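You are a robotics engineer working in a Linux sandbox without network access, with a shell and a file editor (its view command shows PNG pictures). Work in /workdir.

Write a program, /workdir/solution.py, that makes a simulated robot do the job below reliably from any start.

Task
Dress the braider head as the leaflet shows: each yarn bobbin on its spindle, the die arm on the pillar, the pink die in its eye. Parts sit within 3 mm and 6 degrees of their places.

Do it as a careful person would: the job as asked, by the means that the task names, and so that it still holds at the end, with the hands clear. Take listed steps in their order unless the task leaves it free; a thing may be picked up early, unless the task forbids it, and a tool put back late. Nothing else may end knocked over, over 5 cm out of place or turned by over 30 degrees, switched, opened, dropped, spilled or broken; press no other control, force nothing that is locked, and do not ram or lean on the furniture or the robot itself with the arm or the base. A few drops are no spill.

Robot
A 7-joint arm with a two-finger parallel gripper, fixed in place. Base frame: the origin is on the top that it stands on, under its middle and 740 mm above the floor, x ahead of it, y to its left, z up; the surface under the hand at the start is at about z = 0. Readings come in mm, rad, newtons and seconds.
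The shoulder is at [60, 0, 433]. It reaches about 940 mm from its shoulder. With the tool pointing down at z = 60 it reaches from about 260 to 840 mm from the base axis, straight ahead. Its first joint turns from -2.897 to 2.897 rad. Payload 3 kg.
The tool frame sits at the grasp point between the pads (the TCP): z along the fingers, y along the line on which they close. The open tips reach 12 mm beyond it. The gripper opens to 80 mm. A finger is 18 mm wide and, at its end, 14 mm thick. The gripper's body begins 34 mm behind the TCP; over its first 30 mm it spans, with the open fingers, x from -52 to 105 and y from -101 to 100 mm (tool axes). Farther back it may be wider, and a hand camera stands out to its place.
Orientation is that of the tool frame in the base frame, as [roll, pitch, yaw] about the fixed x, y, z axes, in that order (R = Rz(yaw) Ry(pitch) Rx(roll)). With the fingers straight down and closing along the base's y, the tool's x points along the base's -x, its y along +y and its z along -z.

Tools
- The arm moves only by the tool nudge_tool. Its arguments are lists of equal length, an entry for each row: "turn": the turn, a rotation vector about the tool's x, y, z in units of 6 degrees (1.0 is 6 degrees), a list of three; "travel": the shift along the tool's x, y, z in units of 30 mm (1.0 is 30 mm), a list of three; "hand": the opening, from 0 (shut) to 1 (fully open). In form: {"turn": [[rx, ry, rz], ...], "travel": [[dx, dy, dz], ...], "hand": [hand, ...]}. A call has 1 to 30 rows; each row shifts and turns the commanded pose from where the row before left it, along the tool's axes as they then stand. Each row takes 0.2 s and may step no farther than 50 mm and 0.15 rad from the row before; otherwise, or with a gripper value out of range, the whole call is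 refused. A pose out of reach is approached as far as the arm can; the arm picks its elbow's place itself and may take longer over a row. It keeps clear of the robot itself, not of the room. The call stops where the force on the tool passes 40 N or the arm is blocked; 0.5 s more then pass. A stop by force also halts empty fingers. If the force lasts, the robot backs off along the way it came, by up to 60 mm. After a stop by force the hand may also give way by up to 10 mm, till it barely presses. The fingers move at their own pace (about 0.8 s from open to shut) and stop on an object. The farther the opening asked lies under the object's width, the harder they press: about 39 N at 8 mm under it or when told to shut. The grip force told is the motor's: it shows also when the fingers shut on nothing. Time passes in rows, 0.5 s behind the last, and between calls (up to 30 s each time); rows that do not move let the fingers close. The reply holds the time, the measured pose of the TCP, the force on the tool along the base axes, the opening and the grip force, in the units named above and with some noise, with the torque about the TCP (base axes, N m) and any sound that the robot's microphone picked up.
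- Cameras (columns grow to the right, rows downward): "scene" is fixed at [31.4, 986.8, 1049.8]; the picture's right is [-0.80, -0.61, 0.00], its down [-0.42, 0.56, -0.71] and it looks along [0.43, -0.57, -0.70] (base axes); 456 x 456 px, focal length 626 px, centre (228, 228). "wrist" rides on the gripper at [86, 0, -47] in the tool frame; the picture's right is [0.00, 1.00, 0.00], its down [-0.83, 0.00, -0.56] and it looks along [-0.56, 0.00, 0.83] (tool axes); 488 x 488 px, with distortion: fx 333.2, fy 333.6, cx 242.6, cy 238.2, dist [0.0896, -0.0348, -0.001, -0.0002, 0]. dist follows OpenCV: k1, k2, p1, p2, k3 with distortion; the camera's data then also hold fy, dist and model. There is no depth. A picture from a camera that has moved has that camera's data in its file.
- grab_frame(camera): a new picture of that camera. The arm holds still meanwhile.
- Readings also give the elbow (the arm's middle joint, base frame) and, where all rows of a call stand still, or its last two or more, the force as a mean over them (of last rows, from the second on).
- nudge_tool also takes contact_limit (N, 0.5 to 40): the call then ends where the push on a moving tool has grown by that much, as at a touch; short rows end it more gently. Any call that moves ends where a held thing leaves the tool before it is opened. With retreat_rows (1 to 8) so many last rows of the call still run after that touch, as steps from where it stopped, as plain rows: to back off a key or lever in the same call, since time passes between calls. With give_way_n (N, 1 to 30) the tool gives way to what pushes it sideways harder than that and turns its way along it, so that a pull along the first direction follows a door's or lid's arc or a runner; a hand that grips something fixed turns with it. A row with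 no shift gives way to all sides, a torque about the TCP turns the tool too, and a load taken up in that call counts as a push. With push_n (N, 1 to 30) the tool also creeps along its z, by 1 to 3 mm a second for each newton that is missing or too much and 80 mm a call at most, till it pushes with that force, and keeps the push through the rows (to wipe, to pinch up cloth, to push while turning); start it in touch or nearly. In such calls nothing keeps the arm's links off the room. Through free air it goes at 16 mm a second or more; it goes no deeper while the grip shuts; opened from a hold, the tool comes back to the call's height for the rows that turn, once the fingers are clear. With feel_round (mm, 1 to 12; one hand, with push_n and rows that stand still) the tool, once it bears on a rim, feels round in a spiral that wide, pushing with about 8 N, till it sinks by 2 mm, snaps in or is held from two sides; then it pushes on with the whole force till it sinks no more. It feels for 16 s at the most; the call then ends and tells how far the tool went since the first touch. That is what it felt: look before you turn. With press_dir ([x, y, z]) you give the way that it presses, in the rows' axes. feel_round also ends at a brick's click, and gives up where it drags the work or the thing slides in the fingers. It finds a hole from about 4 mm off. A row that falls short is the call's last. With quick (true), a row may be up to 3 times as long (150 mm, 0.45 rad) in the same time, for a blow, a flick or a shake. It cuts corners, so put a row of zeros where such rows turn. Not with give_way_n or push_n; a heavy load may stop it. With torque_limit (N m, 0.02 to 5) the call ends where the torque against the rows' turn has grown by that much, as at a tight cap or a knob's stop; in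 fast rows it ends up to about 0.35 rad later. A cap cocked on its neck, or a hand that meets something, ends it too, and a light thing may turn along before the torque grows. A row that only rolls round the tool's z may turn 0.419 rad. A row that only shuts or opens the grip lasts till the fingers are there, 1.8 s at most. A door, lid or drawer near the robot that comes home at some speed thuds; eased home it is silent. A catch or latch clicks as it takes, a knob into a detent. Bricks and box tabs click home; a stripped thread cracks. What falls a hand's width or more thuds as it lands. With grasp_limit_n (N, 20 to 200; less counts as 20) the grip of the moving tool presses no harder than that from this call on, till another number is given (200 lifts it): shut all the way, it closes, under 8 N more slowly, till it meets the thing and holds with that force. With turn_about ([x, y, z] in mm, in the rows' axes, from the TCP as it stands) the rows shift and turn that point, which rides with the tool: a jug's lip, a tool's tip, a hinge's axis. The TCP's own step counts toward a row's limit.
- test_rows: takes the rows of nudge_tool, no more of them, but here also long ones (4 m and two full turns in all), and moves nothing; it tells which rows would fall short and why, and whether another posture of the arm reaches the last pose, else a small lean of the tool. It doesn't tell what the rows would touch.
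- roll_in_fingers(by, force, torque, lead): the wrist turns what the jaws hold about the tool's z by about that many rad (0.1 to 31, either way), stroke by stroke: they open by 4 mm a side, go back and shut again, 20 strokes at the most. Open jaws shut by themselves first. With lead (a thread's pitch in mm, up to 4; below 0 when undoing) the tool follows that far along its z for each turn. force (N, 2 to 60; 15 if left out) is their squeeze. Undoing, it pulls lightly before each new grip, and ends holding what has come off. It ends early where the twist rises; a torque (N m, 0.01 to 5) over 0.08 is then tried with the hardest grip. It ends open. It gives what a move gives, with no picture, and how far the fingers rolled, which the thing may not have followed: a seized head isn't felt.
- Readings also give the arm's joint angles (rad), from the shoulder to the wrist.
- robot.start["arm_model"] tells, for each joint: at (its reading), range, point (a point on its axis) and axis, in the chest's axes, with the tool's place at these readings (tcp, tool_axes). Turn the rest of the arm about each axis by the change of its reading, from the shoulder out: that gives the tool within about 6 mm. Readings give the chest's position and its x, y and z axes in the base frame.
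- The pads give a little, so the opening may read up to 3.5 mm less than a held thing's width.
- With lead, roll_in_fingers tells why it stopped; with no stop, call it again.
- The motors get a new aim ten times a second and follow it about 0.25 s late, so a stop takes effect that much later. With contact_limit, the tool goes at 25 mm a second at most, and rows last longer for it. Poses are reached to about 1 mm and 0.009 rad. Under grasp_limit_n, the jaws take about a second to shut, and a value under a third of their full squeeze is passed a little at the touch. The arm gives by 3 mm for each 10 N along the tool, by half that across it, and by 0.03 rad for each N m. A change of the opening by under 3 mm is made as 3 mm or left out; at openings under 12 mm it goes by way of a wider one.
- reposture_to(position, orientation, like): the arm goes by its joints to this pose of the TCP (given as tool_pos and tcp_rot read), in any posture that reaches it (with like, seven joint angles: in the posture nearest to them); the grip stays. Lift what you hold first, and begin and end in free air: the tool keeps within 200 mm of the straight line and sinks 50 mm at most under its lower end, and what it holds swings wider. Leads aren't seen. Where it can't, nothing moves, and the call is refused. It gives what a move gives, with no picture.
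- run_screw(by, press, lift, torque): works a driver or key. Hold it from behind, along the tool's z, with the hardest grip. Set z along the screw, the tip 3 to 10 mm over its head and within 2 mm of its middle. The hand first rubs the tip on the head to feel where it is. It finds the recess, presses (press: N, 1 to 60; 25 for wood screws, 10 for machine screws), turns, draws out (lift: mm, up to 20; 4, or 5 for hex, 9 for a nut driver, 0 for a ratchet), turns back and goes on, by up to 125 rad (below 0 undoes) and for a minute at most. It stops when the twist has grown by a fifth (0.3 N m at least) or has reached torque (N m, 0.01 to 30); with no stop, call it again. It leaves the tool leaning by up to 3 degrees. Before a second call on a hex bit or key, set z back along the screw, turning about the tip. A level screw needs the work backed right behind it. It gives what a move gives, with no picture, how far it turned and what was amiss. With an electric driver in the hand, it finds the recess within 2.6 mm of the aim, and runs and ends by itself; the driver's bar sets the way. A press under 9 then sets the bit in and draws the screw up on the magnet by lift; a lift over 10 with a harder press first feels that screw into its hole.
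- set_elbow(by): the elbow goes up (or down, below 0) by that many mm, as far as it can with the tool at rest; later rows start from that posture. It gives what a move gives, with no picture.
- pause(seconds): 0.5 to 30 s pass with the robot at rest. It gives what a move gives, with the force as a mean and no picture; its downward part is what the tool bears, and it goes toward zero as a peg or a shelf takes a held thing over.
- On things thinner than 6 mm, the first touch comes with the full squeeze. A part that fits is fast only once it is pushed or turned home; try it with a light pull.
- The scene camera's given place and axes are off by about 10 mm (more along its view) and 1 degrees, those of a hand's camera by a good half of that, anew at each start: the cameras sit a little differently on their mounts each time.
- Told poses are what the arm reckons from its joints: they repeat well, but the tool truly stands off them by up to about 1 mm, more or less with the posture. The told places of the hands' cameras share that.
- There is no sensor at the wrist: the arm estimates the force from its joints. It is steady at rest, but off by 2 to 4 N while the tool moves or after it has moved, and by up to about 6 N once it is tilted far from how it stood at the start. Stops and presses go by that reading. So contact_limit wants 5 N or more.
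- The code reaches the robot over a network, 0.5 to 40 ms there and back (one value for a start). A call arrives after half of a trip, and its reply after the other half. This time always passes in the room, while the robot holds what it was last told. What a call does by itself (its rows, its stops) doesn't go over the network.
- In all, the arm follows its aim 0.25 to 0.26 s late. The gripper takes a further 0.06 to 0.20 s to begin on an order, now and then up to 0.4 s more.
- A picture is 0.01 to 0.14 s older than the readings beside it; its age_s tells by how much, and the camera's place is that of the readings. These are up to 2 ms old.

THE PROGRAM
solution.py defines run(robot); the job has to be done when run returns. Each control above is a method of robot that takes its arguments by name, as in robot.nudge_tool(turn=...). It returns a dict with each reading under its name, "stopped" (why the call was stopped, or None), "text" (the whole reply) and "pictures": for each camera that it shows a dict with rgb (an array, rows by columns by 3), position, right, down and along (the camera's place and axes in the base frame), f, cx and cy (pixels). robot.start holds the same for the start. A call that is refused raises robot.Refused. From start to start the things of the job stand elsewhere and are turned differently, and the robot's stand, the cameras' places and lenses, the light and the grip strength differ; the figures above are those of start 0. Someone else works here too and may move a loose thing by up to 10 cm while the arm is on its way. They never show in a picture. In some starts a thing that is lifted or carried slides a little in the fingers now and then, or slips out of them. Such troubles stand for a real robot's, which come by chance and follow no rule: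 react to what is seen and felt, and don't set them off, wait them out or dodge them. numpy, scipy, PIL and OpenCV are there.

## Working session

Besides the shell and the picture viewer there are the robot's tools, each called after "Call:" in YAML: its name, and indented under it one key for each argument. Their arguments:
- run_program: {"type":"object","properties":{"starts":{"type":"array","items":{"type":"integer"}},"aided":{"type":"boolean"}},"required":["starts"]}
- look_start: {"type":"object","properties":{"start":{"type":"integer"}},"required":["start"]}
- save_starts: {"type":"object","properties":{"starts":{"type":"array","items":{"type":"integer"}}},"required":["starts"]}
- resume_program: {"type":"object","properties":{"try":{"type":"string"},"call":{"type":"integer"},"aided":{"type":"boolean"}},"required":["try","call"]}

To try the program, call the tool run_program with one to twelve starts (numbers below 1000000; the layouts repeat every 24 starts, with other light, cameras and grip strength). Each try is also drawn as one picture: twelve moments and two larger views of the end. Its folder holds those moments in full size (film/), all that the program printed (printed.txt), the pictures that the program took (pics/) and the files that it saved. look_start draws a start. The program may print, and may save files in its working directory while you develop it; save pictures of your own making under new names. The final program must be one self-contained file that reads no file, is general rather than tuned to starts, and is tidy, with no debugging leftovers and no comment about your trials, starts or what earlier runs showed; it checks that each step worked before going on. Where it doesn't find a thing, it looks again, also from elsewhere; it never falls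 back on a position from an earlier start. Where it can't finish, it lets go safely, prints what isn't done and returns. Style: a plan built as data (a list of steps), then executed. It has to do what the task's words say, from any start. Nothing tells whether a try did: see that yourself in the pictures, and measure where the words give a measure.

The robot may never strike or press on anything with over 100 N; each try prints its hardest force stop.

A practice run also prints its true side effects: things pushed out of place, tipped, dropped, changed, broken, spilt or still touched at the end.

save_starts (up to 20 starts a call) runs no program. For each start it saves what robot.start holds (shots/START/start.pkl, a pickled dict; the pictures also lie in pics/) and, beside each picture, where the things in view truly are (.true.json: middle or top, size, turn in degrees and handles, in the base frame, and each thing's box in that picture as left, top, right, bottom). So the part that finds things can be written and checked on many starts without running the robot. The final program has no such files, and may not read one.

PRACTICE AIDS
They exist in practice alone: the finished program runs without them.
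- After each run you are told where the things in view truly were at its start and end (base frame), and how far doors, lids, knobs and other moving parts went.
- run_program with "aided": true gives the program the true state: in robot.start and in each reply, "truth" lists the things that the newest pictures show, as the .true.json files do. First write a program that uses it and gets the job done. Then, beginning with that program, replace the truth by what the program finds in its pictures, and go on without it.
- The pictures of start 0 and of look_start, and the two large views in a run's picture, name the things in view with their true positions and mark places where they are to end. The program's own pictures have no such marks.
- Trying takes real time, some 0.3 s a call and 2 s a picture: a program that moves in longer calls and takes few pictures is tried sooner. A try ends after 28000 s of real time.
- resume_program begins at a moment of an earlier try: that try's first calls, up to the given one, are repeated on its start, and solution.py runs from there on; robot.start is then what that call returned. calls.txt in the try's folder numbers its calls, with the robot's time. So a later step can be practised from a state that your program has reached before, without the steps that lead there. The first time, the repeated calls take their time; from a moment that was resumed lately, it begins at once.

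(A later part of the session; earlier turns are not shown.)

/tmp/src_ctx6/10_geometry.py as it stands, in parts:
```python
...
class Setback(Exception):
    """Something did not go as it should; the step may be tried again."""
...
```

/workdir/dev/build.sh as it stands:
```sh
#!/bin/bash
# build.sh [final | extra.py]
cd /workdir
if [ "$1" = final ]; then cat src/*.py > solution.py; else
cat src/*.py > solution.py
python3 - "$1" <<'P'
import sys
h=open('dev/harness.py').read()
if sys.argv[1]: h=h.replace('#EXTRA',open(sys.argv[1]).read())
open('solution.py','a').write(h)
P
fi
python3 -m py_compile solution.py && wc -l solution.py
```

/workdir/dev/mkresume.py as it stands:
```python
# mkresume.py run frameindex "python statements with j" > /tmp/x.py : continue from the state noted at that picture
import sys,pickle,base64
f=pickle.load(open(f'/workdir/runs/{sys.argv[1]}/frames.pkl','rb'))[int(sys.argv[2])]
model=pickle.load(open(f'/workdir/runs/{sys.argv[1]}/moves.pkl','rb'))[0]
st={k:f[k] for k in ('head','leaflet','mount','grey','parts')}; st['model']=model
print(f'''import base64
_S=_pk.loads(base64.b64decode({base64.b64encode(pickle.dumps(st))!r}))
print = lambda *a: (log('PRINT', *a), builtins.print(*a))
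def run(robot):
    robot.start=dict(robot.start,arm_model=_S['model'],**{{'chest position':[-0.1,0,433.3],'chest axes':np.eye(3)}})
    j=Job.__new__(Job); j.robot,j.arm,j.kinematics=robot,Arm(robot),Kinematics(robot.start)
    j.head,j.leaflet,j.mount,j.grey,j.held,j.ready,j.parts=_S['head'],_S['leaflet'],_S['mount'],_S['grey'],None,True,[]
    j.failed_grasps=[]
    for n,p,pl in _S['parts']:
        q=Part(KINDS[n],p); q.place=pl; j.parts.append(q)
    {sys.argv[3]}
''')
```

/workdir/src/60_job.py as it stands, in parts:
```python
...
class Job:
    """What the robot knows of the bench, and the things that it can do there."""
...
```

```bash
cd /workdir; cat dev/harness.py; cat /tmp/x.py | cut -c1-200; head -60 runs/033_start46/log.txt | cut -c1-180; awk 'length>120' src/*.py
```

```text
# ======== development harness (not part of the final program)
import pickle as _pk, time as _tm, traceback as _tb
np.set_printoptions(precision=1, suppress=True, linewidth=200)
def slant(poses): return np.arccos(np.clip(-np.array(poses)[..., 2, 2], -1, 1))
_LOG = open('log.txt', 'w'); _FR = []; _ST = {}; _MV = []
import builtins
def log(*a): builtins.print(*a, file=_LOG, flush=True)
def _near(p):
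    T = [t for t in _ST.get('truth') or [] if 'centre' in t and t['name'] in ('yarn bobbin', 'die arm', 'braiding die')]
    return min(T, key=lambda t: norm(np.array(t['centre']) - p)) if T else None
def _centre(kind, pose): return mapped(pose, {'die arm': (74.5, 0, 12), 'die': (0, 0, 14)}.get(kind.name, (0, 0, 35)))
def _cmp(kind, pose):
    c = _centre(kind, pose); t = _near(c)
    return f"{kind.name} {c} tilt {np.degrees(np.arccos(np.clip(pose[2,2],-1,1))):.1f}" + (f" yaw {np.degrees(bearing(pose[:3,0])):.1f}" if kind.name == 'die arm' else '') + (f" ERR {c - t['centre']} truetilt {t['tilt']} trueyaw {t['yaw']}" if t else '')
class _Proxy:
    def __init__(s, r): s._r = r; s.start = r.start; s.Refused = r.Refused; s.n = 0
    def __getattr__(s, k):
        def f(**kw):
            s.n += 1
            try: r = getattr(s._r, k)(**kw)
            except s.Refused as e: log('   ', s.n, k, 'REFUSED', e); raise
            if k == 'grab_frame': _ST['pic'] = r['pictures'][kw['camera']]; _ST['truth'] = r.get('truth'); return r
            if k == 'test_rows':
                if 'every row' not in r['text']: log('   ', s.n, k, r['text'][:200])
                return r
            _MV.append((k, kw, {a: r[a] for a in ('joint angles', 'tool_pos', 'tcp_rot', 'stopped', 'elbow')}))
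            ex = {a: b for a, b in kw.items() if a not in ('turn', 'travel', 'hand', 'position', 'orientation', 'like', 'press_dir')}
            note = [l for l in r['text'].split('\n') if any(w in l for w in ('reach', 'went', 'sound', 'thud', 'click'))]
            log('   ', s.n, k[:5], len(kw.get('hand', [])), ex or '', f"t={r['t']:.0f}", np.array(r['tool_pos']), 'F', np.array(r['force']), 'o', r['opening'], r['grip_force'], 'q', np.array(r['joint angles']), r['stopped'] or '', note or '')
            return r
        return f
def _wrap(cls, name, after=None, before=None):
    f = getattr(cls, name) if cls else globals()[name]
    def g(*a, **k):
        if before: before(*a, **k)
        try: r = f(*a, **k)
        except Setback as e: log('SETBACK in', name, e); raise
        if after: after(r, *a, **k)
        return r
    if cls: setattr(cls, name, g)
    else: globals()[name] = g
def _pic(v, j):
    v.index = len(_FR); log('  picture', v.index)
    _FR.append(dict(pic=_ST['pic'], tool=v.tool, opening=j.arm.opening, truth=_ST['truth'], mount=j.mount, grey=j.grey, head=j.head, leaflet=j.leaflet,
                    parts=[(p.kind.name, p.pose, p.place) for p in j.parts], held=j.held and j.held.part.kind.name))
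def _fit(r, kind, pose, views, others, spread, *a, **k):
    if _ST.get('quiet'): return
    _FR[views[-1].index].setdefault('fits', []).append((kind.name, pose, r[0], r[1]))
    log('  fit', f'q={r[1]:.2f}', 'moved', _centre(kind, r[0]) - _centre(kind, pose), _cmp(kind, r[0]))
def _noticed(r, j, v):
    _ST['quiet'] = False; log('  noticed', [f'{p.kind.name[:5]}{p.middle.round().astype(int).tolist()}' for p in j.parts if not p.place])
_wrap(Job, 'picture', _pic); _wrap(None, 'fit_part', _fit)
def _best(r, kind, poses, view, *a):
    _ST['quiet'] = _ST['was']; _fit(r, kind, poses[0], [view], 0, 0)
_wrap(None, 'best_fit', _best, lambda *a: _ST.update(was=_ST.get('quiet'), quiet=True))
_wrap(Job, 'notice', _noticed, lambda *a: _ST.update(quiet=True))
_wrap(None, 'fit_head', lambda r, *a, **k: log('head', r[0][:3, 3], f'{np.degrees(bearing(r[0][:3, 0])):.2f}', 'mount', r[1][:3, 3], turn_of(r[1]) * 1000, f'q={r[2]:.2f}'))
_wrap(None, 'spot_head', lambda r, *a: log('spot_head', r[0][:2, 3], f'{r[1]:.1f}'))
_wrap(None, 'face_pillar', lambda r, *a: log('pillar lead', f'{r[1]:.2f}'))
_wrap(None, 'spot_leaflet', lambda r, v, h, s: log("leaflet", mapped(r[0], (0, 96.5, 0)), f'{np.degrees(bearing(r[0][:3, 0])):.0f} score {r[1]:.2f}', mapped(inv(h), r[0][:3, 3]), [(t['centre'], t['yaw']) for t in _ST['truth'] or [] if 'leaf' in t['name'] and 'centre' in t]))
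_wrap(Job, 'attempt', None, lambda j, s: log('STEP', s))
_wrap(Planner, 'moves', lambda r, *a: log('  moves', len(r), [f'{m.cost:.1f}/{np.degrees(slant(m.grasp.tool)):.0f}/{m.grasp.grip.point[0]}/{m.grasp.grip.width}' for m in r[:3]]))
_wrap(Planner, 'limbs_clear', lambda r, *a: r or log('  LIMBS not clear'))
_wrap(Job, 'recover', None, lambda j: log('RECOVER'))
_wrap(Job, 'review', None, lambda j: log('REVIEW'))
_wrap(Job, 'measure_hold', lambda r, j, v: log('  hold', j.held.pose[:3, 3], np.degrees(turn_of(j.held.pose)), 'NOW', _cmp(j.held.part.kind, v.tool @ j.held.pose)))
#EXTRA
_run = run
def run(robot):
    t = _tm.process_time(); p = _Proxy(robot)
    try: _run(p)
    except Exception: log(_tb.format_exc()); builtins.print('CRASH', _tb.format_exc()[-300:])
    finally:
        _pk.dump(_FR, open('frames.pkl', 'wb')); _pk.dump((robot.start['arm_model'], _MV), open('moves.pkl', 'wb')); log('cpu', _tm.process_time() - t, 'calls', p.n)
import base64
_S=_pk.loads(base64.b64decode(b'gASVKg0AAAAAAAB9lCiMBGhlYWSUjBZudW1weS5fY29yZS5tdWx0aWFycmF5lIwMX3JlY29uc3RydWN0lJOUjAVudW1weZSMB25kYXJyYXmUk5RLAIWUQwFilIeUUpQoSwFLBEsEhpRoBYwFZHR5cGWUk5SMAmY4lImIh5RS
print = lambda *a: (log('PRINT', *a), builtins.print(*a))
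def run(robot):
    robot.start=dict(robot.start,arm_model=_S['model'],**{'chest position':[-0.1,0,433.3],'chest axes':np.eye(3)})
    j=Job.__new__(Job); j.robot,j.arm,j.kinematics=robot,Arm(robot),Kinematics(robot.start)
    j.head,j.leaflet,j.mount,j.grey,j.held,j.ready,j.parts=_S['head'],_S['leaflet'],_S['mount'],_S['grey'],None,True,[]
    j.failed_grasps=[]
    for n,p,pl in _S['parts']:
        q=Part(KINDS[n],p); q.place=pl; j.parts.append(q)
    j.do(PLAN[8]); j.do(PLAN[9]); j.withdraw()

_moves=Planner.moves; _first=[True]
def _forced(s,part,goals,seating):
    r=_moves(s,part,goals,seating)
    if _first[0] and seating:
        _first[0]=False
        r=[m for m in r if m.grasp.grip.point[2]==12 and abs(np.degrees(tilt_of(m.grasp.tool))+16)<1][:1]
    return r
Planner.moves=_forced
_pick=Job.pick
def _p(j,part,grasp,approach,onward):
    R=j.arm.reaches
    j.arm.reaches=lambda path:(log('PRECHECK',R(path)),True)[1]
    try: _pick(j,part,grasp,approach,onward)
    finally: del j.arm.reaches
Job.pick=_p
REVIEW
    1 repos 0  t=456 [493.6 230.3 335. ] F [-5.1  0.3 -1.3] o 79.4 0.0 q [ 0.4  0.2  0.   2.  -0.   1.4  0. ]  
    2 nudge 4  t=458 [493.5 229.4 335.2] F [-4.8  0.3 -1.3] o 79.4 0.1 q [ 0.4  0.2  0.   2.  -0.   1.4  0. ]  
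    3 nudge 4  t=459 [493.4 229.6 300.1] F [-4.2 -1.1 -1.5] o 79.4 0.0 q [ 0.4  0.2  0.   2.1 -0.   1.3  0. ]  
  picture 0
  fit q=0.90 moved [ 0.1 -0.4 -0.2] red bobbin [379.5 177.8  80.8] tilt 0.2
  fit q=0.95 moved [-0.  -0.  -0.7] red bobbin [542.  245.2  80.4] tilt 0.4
  fit q=0.86 moved [ 0.   0.1 -0.4] blue bobbin [427.2 293.2  80.6] tilt 0.6
  fit q=0.86 moved [ 0.3  0.1 -0.1] blue bobbin [494.5 130.4  80.9] tilt 0.4
  fit q=0.88 moved [-0.2  0.3 -1.3] white bobbin [426.7 130.8  79.7] tilt 0.2
  fit q=0.85 moved [-0.2 -0.1 -0.4] white bobbin [379.3 245.4  80.6] tilt 0.3
  fit q=0.80 moved [ 0.1 -0.2 -1. ] white bobbin [494.6 292.7  80. ] tilt 0.5
  fit q=0.87 moved [ 0.2  0.  -0.3] white bobbin [542.2 177.9  80.8] tilt 0.4
STEP Step(part='die arm', place='pillar', needs=('spindle 1', 'spindle 2', 'spindle 3', 'spindle 4', 'spindle 5', 'spindle 6', 'spindle 7', 'spindle 8'))
    6 nudge 4  t=460 [493.4 229.8 334.9] F [-4.6 -1.3 -0.9] o 79.4 0.1 q [ 0.4  0.2  0.1  2.  -0.   1.4  0. ]  
    7 repos 0  t=462 [372.4 122.7 335.3] F [-4.4 -2.9 -1. ] o 79.4 0.1 q [ 0.4 -0.1  0.   2.4  0.   1.4 -0. ]  
    8 nudge 4  t=463 [372.5 123.1 335.1] F [-4.3 -2.8 -1. ] o 79.4 0.1 q [ 0.4 -0.1  0.   2.4  0.   1.4 -0. ]  
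  picture 1
  noticed ['die[215, 348, 14]', 'die a[297, 93, 8]']
  moves 14 ['5.6/24/0/32', '5.8/32/0/32', '6.1/40/0/32']
  LIMBS not clear
  moves 234 ['3.5/24/0/32', '3.7/32/0/32', '3.7/24/0/32']
  moves 21 ['4.1/0/0/32', '4.3/8/0/32', '4.3/16/0/32']
  moves 26 ['3.7/8/0/32', '3.7/0/0/32', '3.8/8/0/32']
  moves 31 ['3.4/0/0/32', '3.4/8/0/32', '3.5/8/0/32']
  moves 28 ['2.7/8/0/32', '3.0/0/0/32', '3.3/16/0/32']
  moves 25 ['2.8/8/0/32', '3.1/0/0/32', '3.4/16/0/32']
  moves 22 ['3.0/8/0/32', '3.2/0/0/32', '3.5/0/0/32']
  moves 21 ['3.3/8/0/32', '3.3/0/0/32', '3.6/0/0/32']
  moves 23 ['3.3/8/0/32', '3.5/0/0/32', '3.9/8/0/32']
  moves 19 ['3.3/8/0/32', '3.6/0/0/32', '3.9/16/0/32']
  moves 29 ['3.4/8/0/32', '3.7/0/0/32', '4.0/16/0/32']
  moves 18 ['4.1/0/0/32', '4.2/0/0/32', '4.2/8/0/32']
  moves 5 ['4.0/0/0/32', '4.6/8/0/32', '6.2/40/0/32']
  moves 12 ['4.1/8/0/32', '4.1/0/0/32', '4.9/24/0/32']
  moves 26 ['3.5/0/0/32', '3.5/8/0/32', '3.7/8/0/32']
  moves 33 ['3.4/0/0/32', '3.4/8/0/32', '3.5/8/0/32']
  moves 27 ['2.7/8/0/32', '3.2/0/0/32', '3.2/16/0/32']
  moves 23 ['2.8/8/0/32', '3.1/0/0/32', '3.4/16/0/32']
  moves 18 ['3.3/0/0/32', '3.5/8/0/32', '3.5/8/0/32']
  moves 18 ['3.7/8/0/32', '3.8/0/0/32', '4.0/16/0/32']
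  moves 19 ['3.9/0/0/32', '4.1/8/0/32', '4.2/0/0/32']
  moves 17 ['3.6/0/0/32', '3.7/8/0/32', '4.0/8/0/32']
  moves 27 ['3.4/8/0/32', '3.7/0/0/32', '4.0/16/0/32']
  moves 25 ['3.6/8/0/32', '3.8/0/0/32', '3.9/0/0/32']
  moves 17 ['3.7/8/0/32', '4.0/0/0/32', '4.1/8/0/32']
  moves 4 ['5.1/24/0/32', '5.8/32/0/32', '6.1/40/0/32']
  moves 26 ['3.2/8/0/32', '3.5/0/0/32', '3.8/16/0/32']
  moves 8 ['4.1/8/0/32', '4.1/0/0/32', '4.9/16/0/32']
  moves 4 ['3.8/8/0/32', '4.1/0/0/32', '5.5/24/0/32']
  moves 19 ['4.0/8/0/32', '4.0/8/0/32', '4.2/16/0/32']
  moves 25 ['3.4/0/0/32', '3.4/8/0/32', '3.5/8/0/32']
  moves 31 ['2.7/8/0/32', '3.3/16/0/32', '3.3/0/0/32']
  moves 21 ['2.8/8/0/32', '3.1/0/0/32', '3.4/0/0/32']
  moves 10 ['3.7/8/0/32', '3.8/0/0/32', '3.9/16/0/32']
  moves 11 ['4.2/8/0/32', '4.3/16/0/32', '4.8/24/0/32']
  moves 3 ['4.9/8/0/32', '5.2/16/0/32', '6.2/24/0/32']
  moves 12 ['4.3/8/0/32', '4.5/16/0/32', '4.5/0/0/32']
  moves 20 ['3.7/8/0/32', '3.7/0/0/32', '4.1/8/0/32']
  moves 27 ['3.5/8/0/32', '3.8/0/0/32', '4.0/0/0/32']
```

```bash
cd /workdir; cat src/10_geometry.py src/20_models.py; cat dev/endcheck.py
```

```text
"""Dress the braider head: eight yarn bobbins, the die arm and the die.

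Lengths are in mm and angles in rad; a pose is a 4 x 4 matrix in the base frame.
PLAN lists the leaflet's steps, and run() carries them out.
"""
from collections import namedtuple
from contextlib import suppress
from itertools import permutations, product

import cv2
import numpy as np
from numpy.linalg import inv, norm
from scipy import ndimage
from scipy.spatial.transform import Rotation

# ---------------------------------------------------------------- the plan

# A step puts a part at a place, once the places that it needs are filled.
Step = namedtuple("Step", "part place needs", defaults=[()])

# Spindles are counted clockwise from the pillar, seen from above.
PLAN = [
    Step("red bobbin", "spindle 2"),
    Step("red bobbin", "spindle 6"),
    Step("blue bobbin", "spindle 4"),
    Step("blue bobbin", "spindle 8"),
    Step("white bobbin", "spindle 1"),
    Step("white bobbin", "spindle 3"),
    Step("white bobbin", "spindle 5"),
    Step("white bobbin", "spindle 7"),
    Step("die arm", "pillar", needs=tuple(f"spindle {number}" for number in range(1, 9))),
    Step("die", "eye", needs=("pillar",)),
]


class Setback(Exception):
    """Something did not go as it should; the step may be tried again."""


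class OutOfReach(Setback):
    """A part cannot be taken as things stand; it may be once others are out of the way."""


# ---------------------------------------------------------------- geometry

UP = np.array([0.0, 0.0, 1.0])


def frame(position=(0, 0, 0), turn=(0, 0, 0)):
    """The pose with this position and rotation vector."""
    pose = np.eye(4)
    pose[:3, :3] = Rotation.from_rotvec(turn).as_matrix()
    pose[:3, 3] = position
    return pose


def turn_of(pose):
    return Rotation.from_matrix(pose[:3, :3]).as_rotvec()


def mapped(pose, points):
    return np.asarray(points, float) @ pose[:3, :3].T + pose[:3, 3]


def shifted(pose, by):
    return frame(by) @ pose


def unit(vectors):
    return vectors / np.maximum(norm(vectors, axis=-1, keepdims=True), 1e-9)


def radial(angles):
    return np.stack([np.cos(angles), np.sin(angles), np.zeros_like(angles)], -1)


def bearing(vector):
    return np.arctan2(vector[..., 1], vector[..., 0])


def wrapped(angle, middle=0.0):
    return (angle - middle + np.pi) % (2 * np.pi) - np.pi + middle


def spaced(low, high, gap):
    return np.linspace(low, high, max(2, int(np.ceil(abs(high - low) / gap)) + 1))


def hand_pose(position, yaw, tilt=0.0):
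    """Fingers down and camera looking toward yaw; tilt swings the fingers that way too."""
    return frame(position, yaw * UP) @ frame(turn=(0, np.pi - tilt, 0))


def yaw_of(hand):
    return bearing(hand[:3, 1]) - np.pi / 2


def tilt_of(hand):
    return np.arctan2(-hand[2, 0], -hand[2, 2])


def between(start, end, share):
    """The pose that share of the straight way from start to end."""
    pose = start @ frame(turn=share * turn_of(inv(start) @ end))
    pose[:3, 3] = (1 - share) * start[:3, 3] + share * end[:3, 3]
    return pose


def milestones(path):
    """How far along the path each pose lies; a turn counts as a shift at arm's length."""
    return np.cumsum([0] + [max(norm((after - before)[:3, 3]), 330 * norm(turn_of(inv(before) @ after)), 1e-6)
                            for before, after in zip(path, path[1:])])


def resampled(path, distances):
    """The poses at these distances along the path."""
    at = np.interp(distances, milestones(path), np.arange(len(path)))
    legs = np.minimum(at.astype(int), len(path) - 2)
    return [between(path[leg], path[leg + 1], share) for leg, share in zip(legs, at - legs)]


class Solid(namedtuple("Solid", "pose half round")):
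    """A box, or a cylinder about its own z, with half its size along each axis."""

    def moved(self, pose):
        return self._replace(pose=pose @ self.pose)

    def rims(self, gap):
        """Points along its sharp edges, with the normals of the two faces that meet there."""
        found = []
        if self.round:
            out = radial(spaced(0, 2 * np.pi, min(gap / self.half[0], 0.4))[1:])
            for end in (UP, -UP):
                found.append(((out + end) * self.half, np.tile(end, (len(out), 1)), out))
        else:
            for axis, one, two in product(range(3), (1, -1), (1, -1)):
                along, first, second = np.roll(np.eye(3), axis, 1) * [[1], [one], [two]]
                share = spaced(-1, 1, gap / self.half[axis])[:, None]
                found.append(((share * along + first + second) * self.half,
                              np.tile(first, (len(share), 1)), np.tile(second, (len(share), 1))))
        points, first, second = map(np.vstack, zip(*found))
        return mapped(self.pose, points), first @ self.pose[:3, :3].T, second @ self.pose[:3, :3].T

    def skin(self, gap):
        """Points all over its surface."""
        grid = np.array(list(product(*[spaced(-1, 1, gap / half) for half in self.half])))
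        grid = grid[abs(grid).max(1) > 0.999]
        if self.round:
            grid[:, :2] = unit(grid[:, :2]) * abs(grid[:, :2]).max(1, keepdims=True)
        return mapped(self.pose, grid * self.half)

    def edges(self, eye, gap):
        """Its edges as seen from the eye: points, tangents and the way toward the darker side."""
        points, first, second = self.rims(gap)
        faces_first = ((eye - points) * first).sum(1) > 0
        faces_second = ((eye - points) * second).sum(1) > 0
        outline = faces_first != faces_second
        lit = (first - second)[:, 2:]
        crease = faces_first & faces_second & (abs(lit[:, 0]) > 0.5)
        outward = np.where(outline[:, None], first + second, (second - first) * np.sign(lit))
        keep = outline | crease
        found = [(points[keep], np.cross(first, second)[keep], outward[keep])]
        local = mapped(inv(self.pose), eye)
        if self.round and norm(local[:2]) > self.half[0]:
            along = spaced(-self.half[2], self.half[2], gap)[1:-1, None] * UP
            for side in (1, -1):
                out = radial(bearing(local) + side * np.arccos(self.half[0] / norm(local[:2])))
                found.append((mapped(self.pose, out * self.half[0] + along),
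                              np.tile(self.pose[:3, 2], (len(along), 1)),
                              np.tile(self.pose[:3, :3] @ out, (len(along), 1))))
        return [np.vstack(column) for column in zip(*found)]

    def hides(self, eye, points, margin=0.0):
        """Whether it lies between the eye and each of the points."""
        back = inv(self.pose)
        start = mapped(back, eye)
        ray = mapped(back, points) - start + 1e-9
        half = self.half + margin
        one, two = (-half - start) / ray, (half - start) / ray
        near, far = np.minimum(one, two).max(1), np.maximum(one, two).min(1)
        if self.round:
            a, b = (ray[:, :2] ** 2).sum(1), ray[:, :2] @ start[:2]
            root = np.sqrt(np.maximum(b * b - a * (start[:2] @ start[:2] - half[0] ** 2), 0))
            near, far = np.maximum(near, (-b - root) / a), np.minimum(far, (-b + root) / a)
        return (near < far) & (near < 1) & (far > 0)


def box(x, y, z):
    spans = np.array([sorted(x), sorted(y), sorted(z)], float)
    return Solid(frame(spans.mean(1)), (spans[:, 1] - spans[:, 0]) / 2, False)


def cylinder(radius, low, high, at=(0, 0)):
    return Solid(frame((at[0], at[1], (low + high) / 2)), np.array([radius, radius, (high - low) / 2]), True)


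def moved(solids, pose):
    return [solid.moved(pose) for solid in solids]


# ---------------------------------------------------------------- what things look like

# The head's frame: origin on the bench under its middle, x toward the pillar.
RING, PLATE_TOP, CARRIER_TOP, SPINDLE_TOP = 88.0, 36.5, 46.0, 124.0
PILLAR, COLLAR_TOP, PEG_TOP = 148.0, 136.0, 166.0
SPINDLE_ANGLES = -np.pi / 8 - np.arange(8) * np.pi / 4
SPINDLES = RING * radial(SPINDLE_ANGLES)
CARRIERS = [cylinder(19, PLATE_TOP, CARRIER_TOP, at) for at in SPINDLES]
HEAD = CARRIERS + [
    cylinder(120, 0, PLATE_TOP - 0.5),
    box((-16, 16), (-141, 141), (0, 13)),
    box((100, 176), (-38, 38), (0, 14)),
    cylinder(16, 0, COLLAR_TOP, (PILLAR, 0)),
    box((PILLAR - 7, PILLAR + 7), (-7, 7), (COLLAR_TOP, PEG_TOP)),
    *[cylinder(4, CARRIER_TOP, SPINDLE_TOP, at) for at in SPINDLES],
    *[cylinder(4.5, CARRIER_TOP, 93, at) for at in SPINDLES - 25 * radial(SPINDLE_ANGLES + 0.7)],
]

# The leaflet's frame: origin at the middle of its lower edge, x to its right, y behind it.
SHEET = frame(turn=(np.radians(62), 0, 0))
LEAFLET = [box((-216, 216), (back - 14, 200), (0, 1.88 * back + 4)) for back in range(10, 141, 10)]

# The wall behind the bench, in the head's frame, and the robot's stand with its foot and post.
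WALL = [box((485, 520), (-1000, 1000), (0, 1000))]
STAND = [box((-230, 148), (-135, 218), (0, 102)), cylinder(75, 0, 520, (50, 0)), cylinder(40, 0, 1000, (-150, 175))]

HAND = [
    box((-21, 21), (-102, 102), (-110, -33)),
    box((-53, -20), (-18, 18), (-82, -43)),
    box((75, 111), (-16, 16), (-80, -44)),
    box((20, 85), (-14, 14), (-100, -66)),
    cylinder(46, -200, -110),
    box((-25, 25), (-89, 0), (-151, -112)),
]


def fingers(opening):
    """Both fingers in the tool frame."""
    return [box((-10, 10), (side * opening / 2, side * (opening / 2 + thickness)), span)
            for side in (1, -1) for thickness, span in ((14.5, (-8, 12)), (21, (-20, -8)), (27, (-34, -20)))]


# A part's frame has its origin at the middle of its foot (for the arm: under the socket, x to the eye).
# A grip: where the TCP goes, the way the jaws close, the width between the pads, the height in the part
# that the fingertips must stay over, and whether it holds well enough to seat the part.
Grip = namedtuple("Grip", "point closing width floor seats")
ACROSS, ANYHOW = "any way across the part's z", "any way at all"

# A kind's rests are the turns from upright at which it stays put; its tint is a colour mix in which it stands out.
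Kind = namedtuple("Kind", "name solids holes grips rests tint")
UPRIGHT, LEANING, LYING, TIPPED, INVERTED = (0, 0, 0), (0, 1.27, 0), (0, np.pi / 2, 0), (0, 2.05, 0), (np.pi, 0, 0)

BOBBIN_TINTS = {"red bobbin": (1, -1, 0), "blue bobbin": (-1, 0, 1), "white bobbin": (0.33, 0.33, 0.33)}
KINDS = {name: Kind(
    name,
    solids=[cylinder(16.7, 2, 68), cylinder(18, 0.3, 3), cylinder(18, 67, 70)],
    holes=[cylinder(4.8, 0, 69)],
    grips=[Grip((0, 0, 56), ACROSS, 35, 0, True), Grip((0, 0, 35), (0, 0, 1), 70, 0, False)],
    rests=[UPRIGHT, LYING],
    tint=tint) for name, tint in BOBBIN_TINTS.items()}
KINDS["die arm"] = Kind(
    "die arm",
    solids=[box((-16, 16), (-16, 16), (0, 24)), box((15, 136), (-10, 10), (0, 12)), cylinder(17, 0, 12, (PILLAR, 0))],
    holes=[box((-7.6, 7.6), (-7.6, 7.6), (0, 24)), cylinder(8.4, 0, 12, (PILLAR, 0))],
    grips=[Grip((0, 0, 12), (0, 1, 0), 32, 0, True), Grip((0, 0, 27.5), (1, 0, 0), 32, 12, True),
           *[Grip((along, 0, 6), (0, 1, 0), 20, 0, False) for along in (35, 60, 85, 115)]],
    rests=[UPRIGHT, (np.pi / 2, 0, 0), (-np.pi / 2, 0, 0), (3.139, 0, -0.127)],
    tint=(0.4, 1, -1.4))
KINDS["die"] = Kind(
    "die",
    solids=[cylinder(12, 14, 28), cylinder(7.7, 0, 15)],
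    holes=[],
    grips=[Grip((0, 0, 24), ACROSS, 24, 14, True), Grip((0, 0, 32), ACROSS, 24, 18, True),
           Grip((0, 0, 0), ACROSS, 15, 0, False), Grip((0, 0, 16), ANYHOW, 31, 0, False)],
    rests=[UPRIGHT, LEANING, LYING, INVERTED],
    tint=(0.9, -2, 1.1))


class Part:
    """A loose thing of the job, and where it is believed to be."""

    def __init__(self, kind, pose):
        self.kind, self.pose = kind, pose
        self.place = None

    @property
    def solids(self):
        return moved(self.kind.solids, self.pose)

    @property
    def middle(self):
        return np.mean([solid.pose[:3, 3] for solid in self.solids], 0)
exec(open('/workdir/dev/firstviews.py').read().split("if __name__")[0])
ims=[]
for r in sys.argv[1:]:
    r=r.split('/')[-1]
    head,mount,g,q,s=calib(r)
    V,_=runviews(r)
    for v in V: v.rgb=v.raw/np.float32(g); v.camera=v.tool@mount
    h,lead=face_pillar(V[:7],head)
    k={'031_start15':21,'031_start17':14}.get(r,7)
    lf,sc=spot_leaflet(V[k:k+2],h,1)
    u=np.linspace(-55,55,240); X,Y=np.meshgrid(149+u,62-u)
    P=mapped(lf@SHEET,np.stack([X,Y,0*X],-1))
    C=P[[0,0,-1,-1,120],[0,-1,0,-1,120]]
    def area(v):
        if not v.shows(C,moved(HEAD,h)).all() or v.tool[2,3]<300: return 0
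        return cv2.contourArea(np.float32(v.project(C[[0,1,3,2]])))
    v=max(V[:k+12],key=area)
    a=np.uint8(np.clip(np.nan_to_num(v.sample(v.rgb,P))*190,0,255))
    u=np.linspace(-170,170,240); X,Y=np.meshgrid(u,-u)
    P=mapped(h,np.stack([-X,-Y,0*X+116],-1)); v=V[-1]
    b=np.uint8(np.clip(np.nan_to_num(v.sample(v.rgb,P))*150,0,255))
    im=np.hstack([a,b]); cv2.putText(im,r.split('start')[1],(245,20),0,.7,(255,255,0),2); ims.append(im)
sheet(ims,3,'/tmp/a.png')
```

```bash
cd /workdir; python3 dev/mkresume.py 032_start46 57 "j.do(PLAN[8]); j.do(PLAN[9]); j.review(); j.withdraw(); print('undone', j.undone())" > /tmp/x.py; cat >> /tmp/x.py <<'E'
_slide=Job.slide_on; _seen=set()
def _s(j,goal,depth):
    n=j.held.part.kind.name
    if n not in _seen:
        _seen.add(n); raise Setback('forced '+n)
    return _slide(j,goal,depth)
Job.slide_on=_s
E
dev/build.sh /tmp/x.py
```

```text
1708 solution.py
```

Call:
resume_program:
  try: "032_start46"
  call: 273

```text
start 46: the program ran to its end; ended at 687 s after 159 calls; force stops 0; side effects: none; picture: runs/034_start46/film.png
truly, at the start (base frame, mm): yarn bobbin middle [570.0, 358.0, 35.0], turned 135.0 degrees; yarn bobbin middle [591.0, 96.0, 35.0], turned 150.0 degrees; yarn bobbin middle [283.0, 295.0, 35.0], turned 106.0 degrees; yarn bobbin middle [626.0, 184.0, 35.0], turned -69.0 degrees; yarn bobbin middle [390.0, 375.0, 35.0], turned -100.0 degrees; yarn bobbin middle [641.0, 268.0, 35.0], turned -127.0 degrees; yarn bobbin middle [867.0, 263.0, 35.0], turned 117.0 degrees; yarn bobbin middle [156.0, 336.0, 35.0], turned -118.0 degrees; die arm middle [297.0, 93.0, 12.0], turned 156.0 degrees; braiding die middle [214.0, 347.0, 14.0], turned 130.0 degrees
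truly, at the end (base frame, mm): yarn bobbin middle [541.0, 246.0, 81.0], turned 135.0 degrees; yarn bobbin middle [426.0, 132.0, 81.0], turned -33.0 degrees; yarn bobbin middle [426.0, 294.0, 81.0], turned 91.0 degrees; yarn bobbin middle [542.0, 179.0, 81.0], turned -35.0 degrees; yarn bobbin middle [379.0, 178.0, 81.0], turned -70.0 degrees; yarn bobbin middle [494.0, 293.0, 81.0], turned -48.0 degrees; yarn bobbin middle [494.0, 131.0, 81.0], turned -77.0 degrees; yarn bobbin middle [378.0, 246.0, 81.0], turned -146.0 degrees; die arm middle [460.0, 139.0, 146.0], turned -180.0 degrees; braiding die middle [460.0, 212.0, 144.0], turned 94.0 degrees
Setback at the pillar: forced die arm
Setback at the eye: forced die
undone []
```

```bash
cd /workdir; grep -n -E "STEP|SETBACK|RECOVER|PRINT|hold|noticed|thud|REVIEW" runs/034_start46/log.txt | cut -c1-200
```

```text
1:REVIEW
14:STEP Step(part='die arm', place='pillar', needs=('spindle 1', 'spindle 2', 'spindle 3', 'spindle 4', 'spindle 5', 'spindle 6', 'spindle 7', 'spindle 8'))
19:  noticed ['die[215, 348, 14]', 'die a[297, 93, 8]']
30:SETBACK in attempt forced die arm
31:PRINT Setback at the pillar: forced die arm
32:RECOVER
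41:  hold [-11.7  -0.   26. ] [114.1 114.1  24.2] NOW die arm [701.1 121.1  87.1] tilt 0.3 yaw 30.0
54:  noticed ['die[215, 348, 14]', 'die a[701, 122, 8]']
58:  noticed ['die[215, 348, 14]', 'die a[701, 122, 8]']
78:STEP Step(part='die arm', place='pillar', needs=('spindle 1', 'spindle 2', 'spindle 3', 'spindle 4', 'spindle 5', 'spindle 6', 'spindle 7', 'spindle 8'))
83:  noticed ['die[215, 348, 14]', 'die a[701, 122, 8]']
100:  hold [ 4.  0. 27.] [ 123.1 -123.1   -8.6] NOW die arm [462.  137.5 192. ] tilt 0.2 yaw 89.5
110:REVIEW
127:STEP Step(part='die', place='eye', needs=('pillar',))
132:  noticed ['die[215, 347, 14]']
143:SETBACK in attempt forced die
144:PRINT Setback at the eye: forced die
145:RECOVER
154:  hold [-4.3  0.  33.8] [-66.  159.4  -4.7] NOW die [221.1 332.1  89.5] tilt 0.2
167:  noticed ['die[220, 332, 14]']
171:  noticed ['die[220, 332, 14]']
187:STEP Step(part='die', place='eye', needs=('pillar',))
192:  noticed ['die[221, 332, 14]']
209:  hold [ 9.6 -0.  32.7] [-168.3  -45.1   23.6] NOW die [460.9 211.5 174.1] tilt 0.9
218:REVIEW
237:PRINT undone []
```

View /workdir/runs/034_start46/film.png

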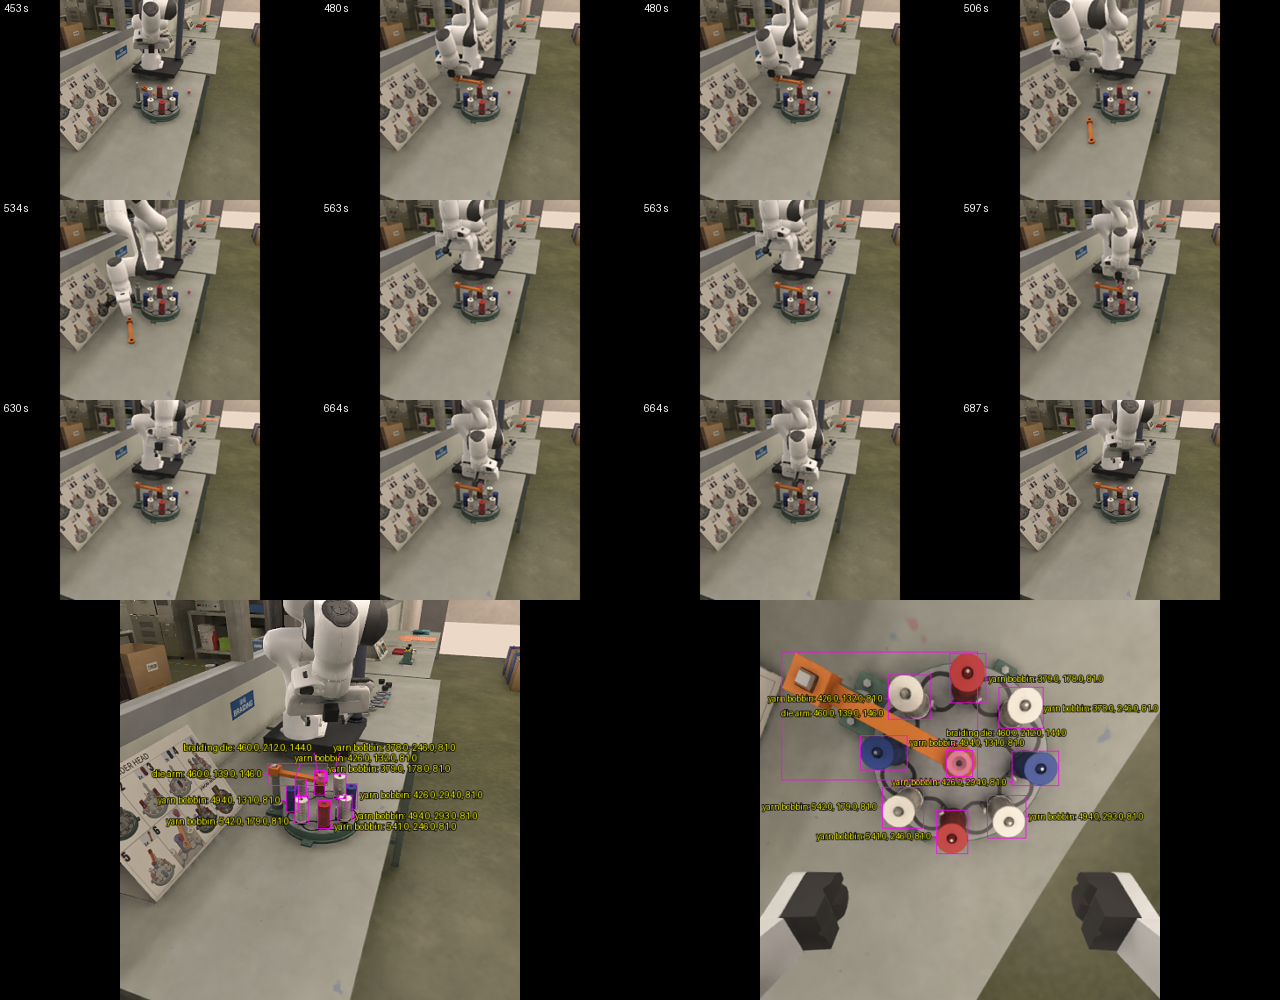

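```bash
cd /workdir; dev/build.sh final; cp solution.py /tmp/final_v2.py; grep -n -i -E "truth|debug|trial|start[0-9]|open\(" solution.py; python3 -m pyflakes solution.py 2>&1 | head
```

```text
1613 solution.py
python3.13: No module named pyflakes
```

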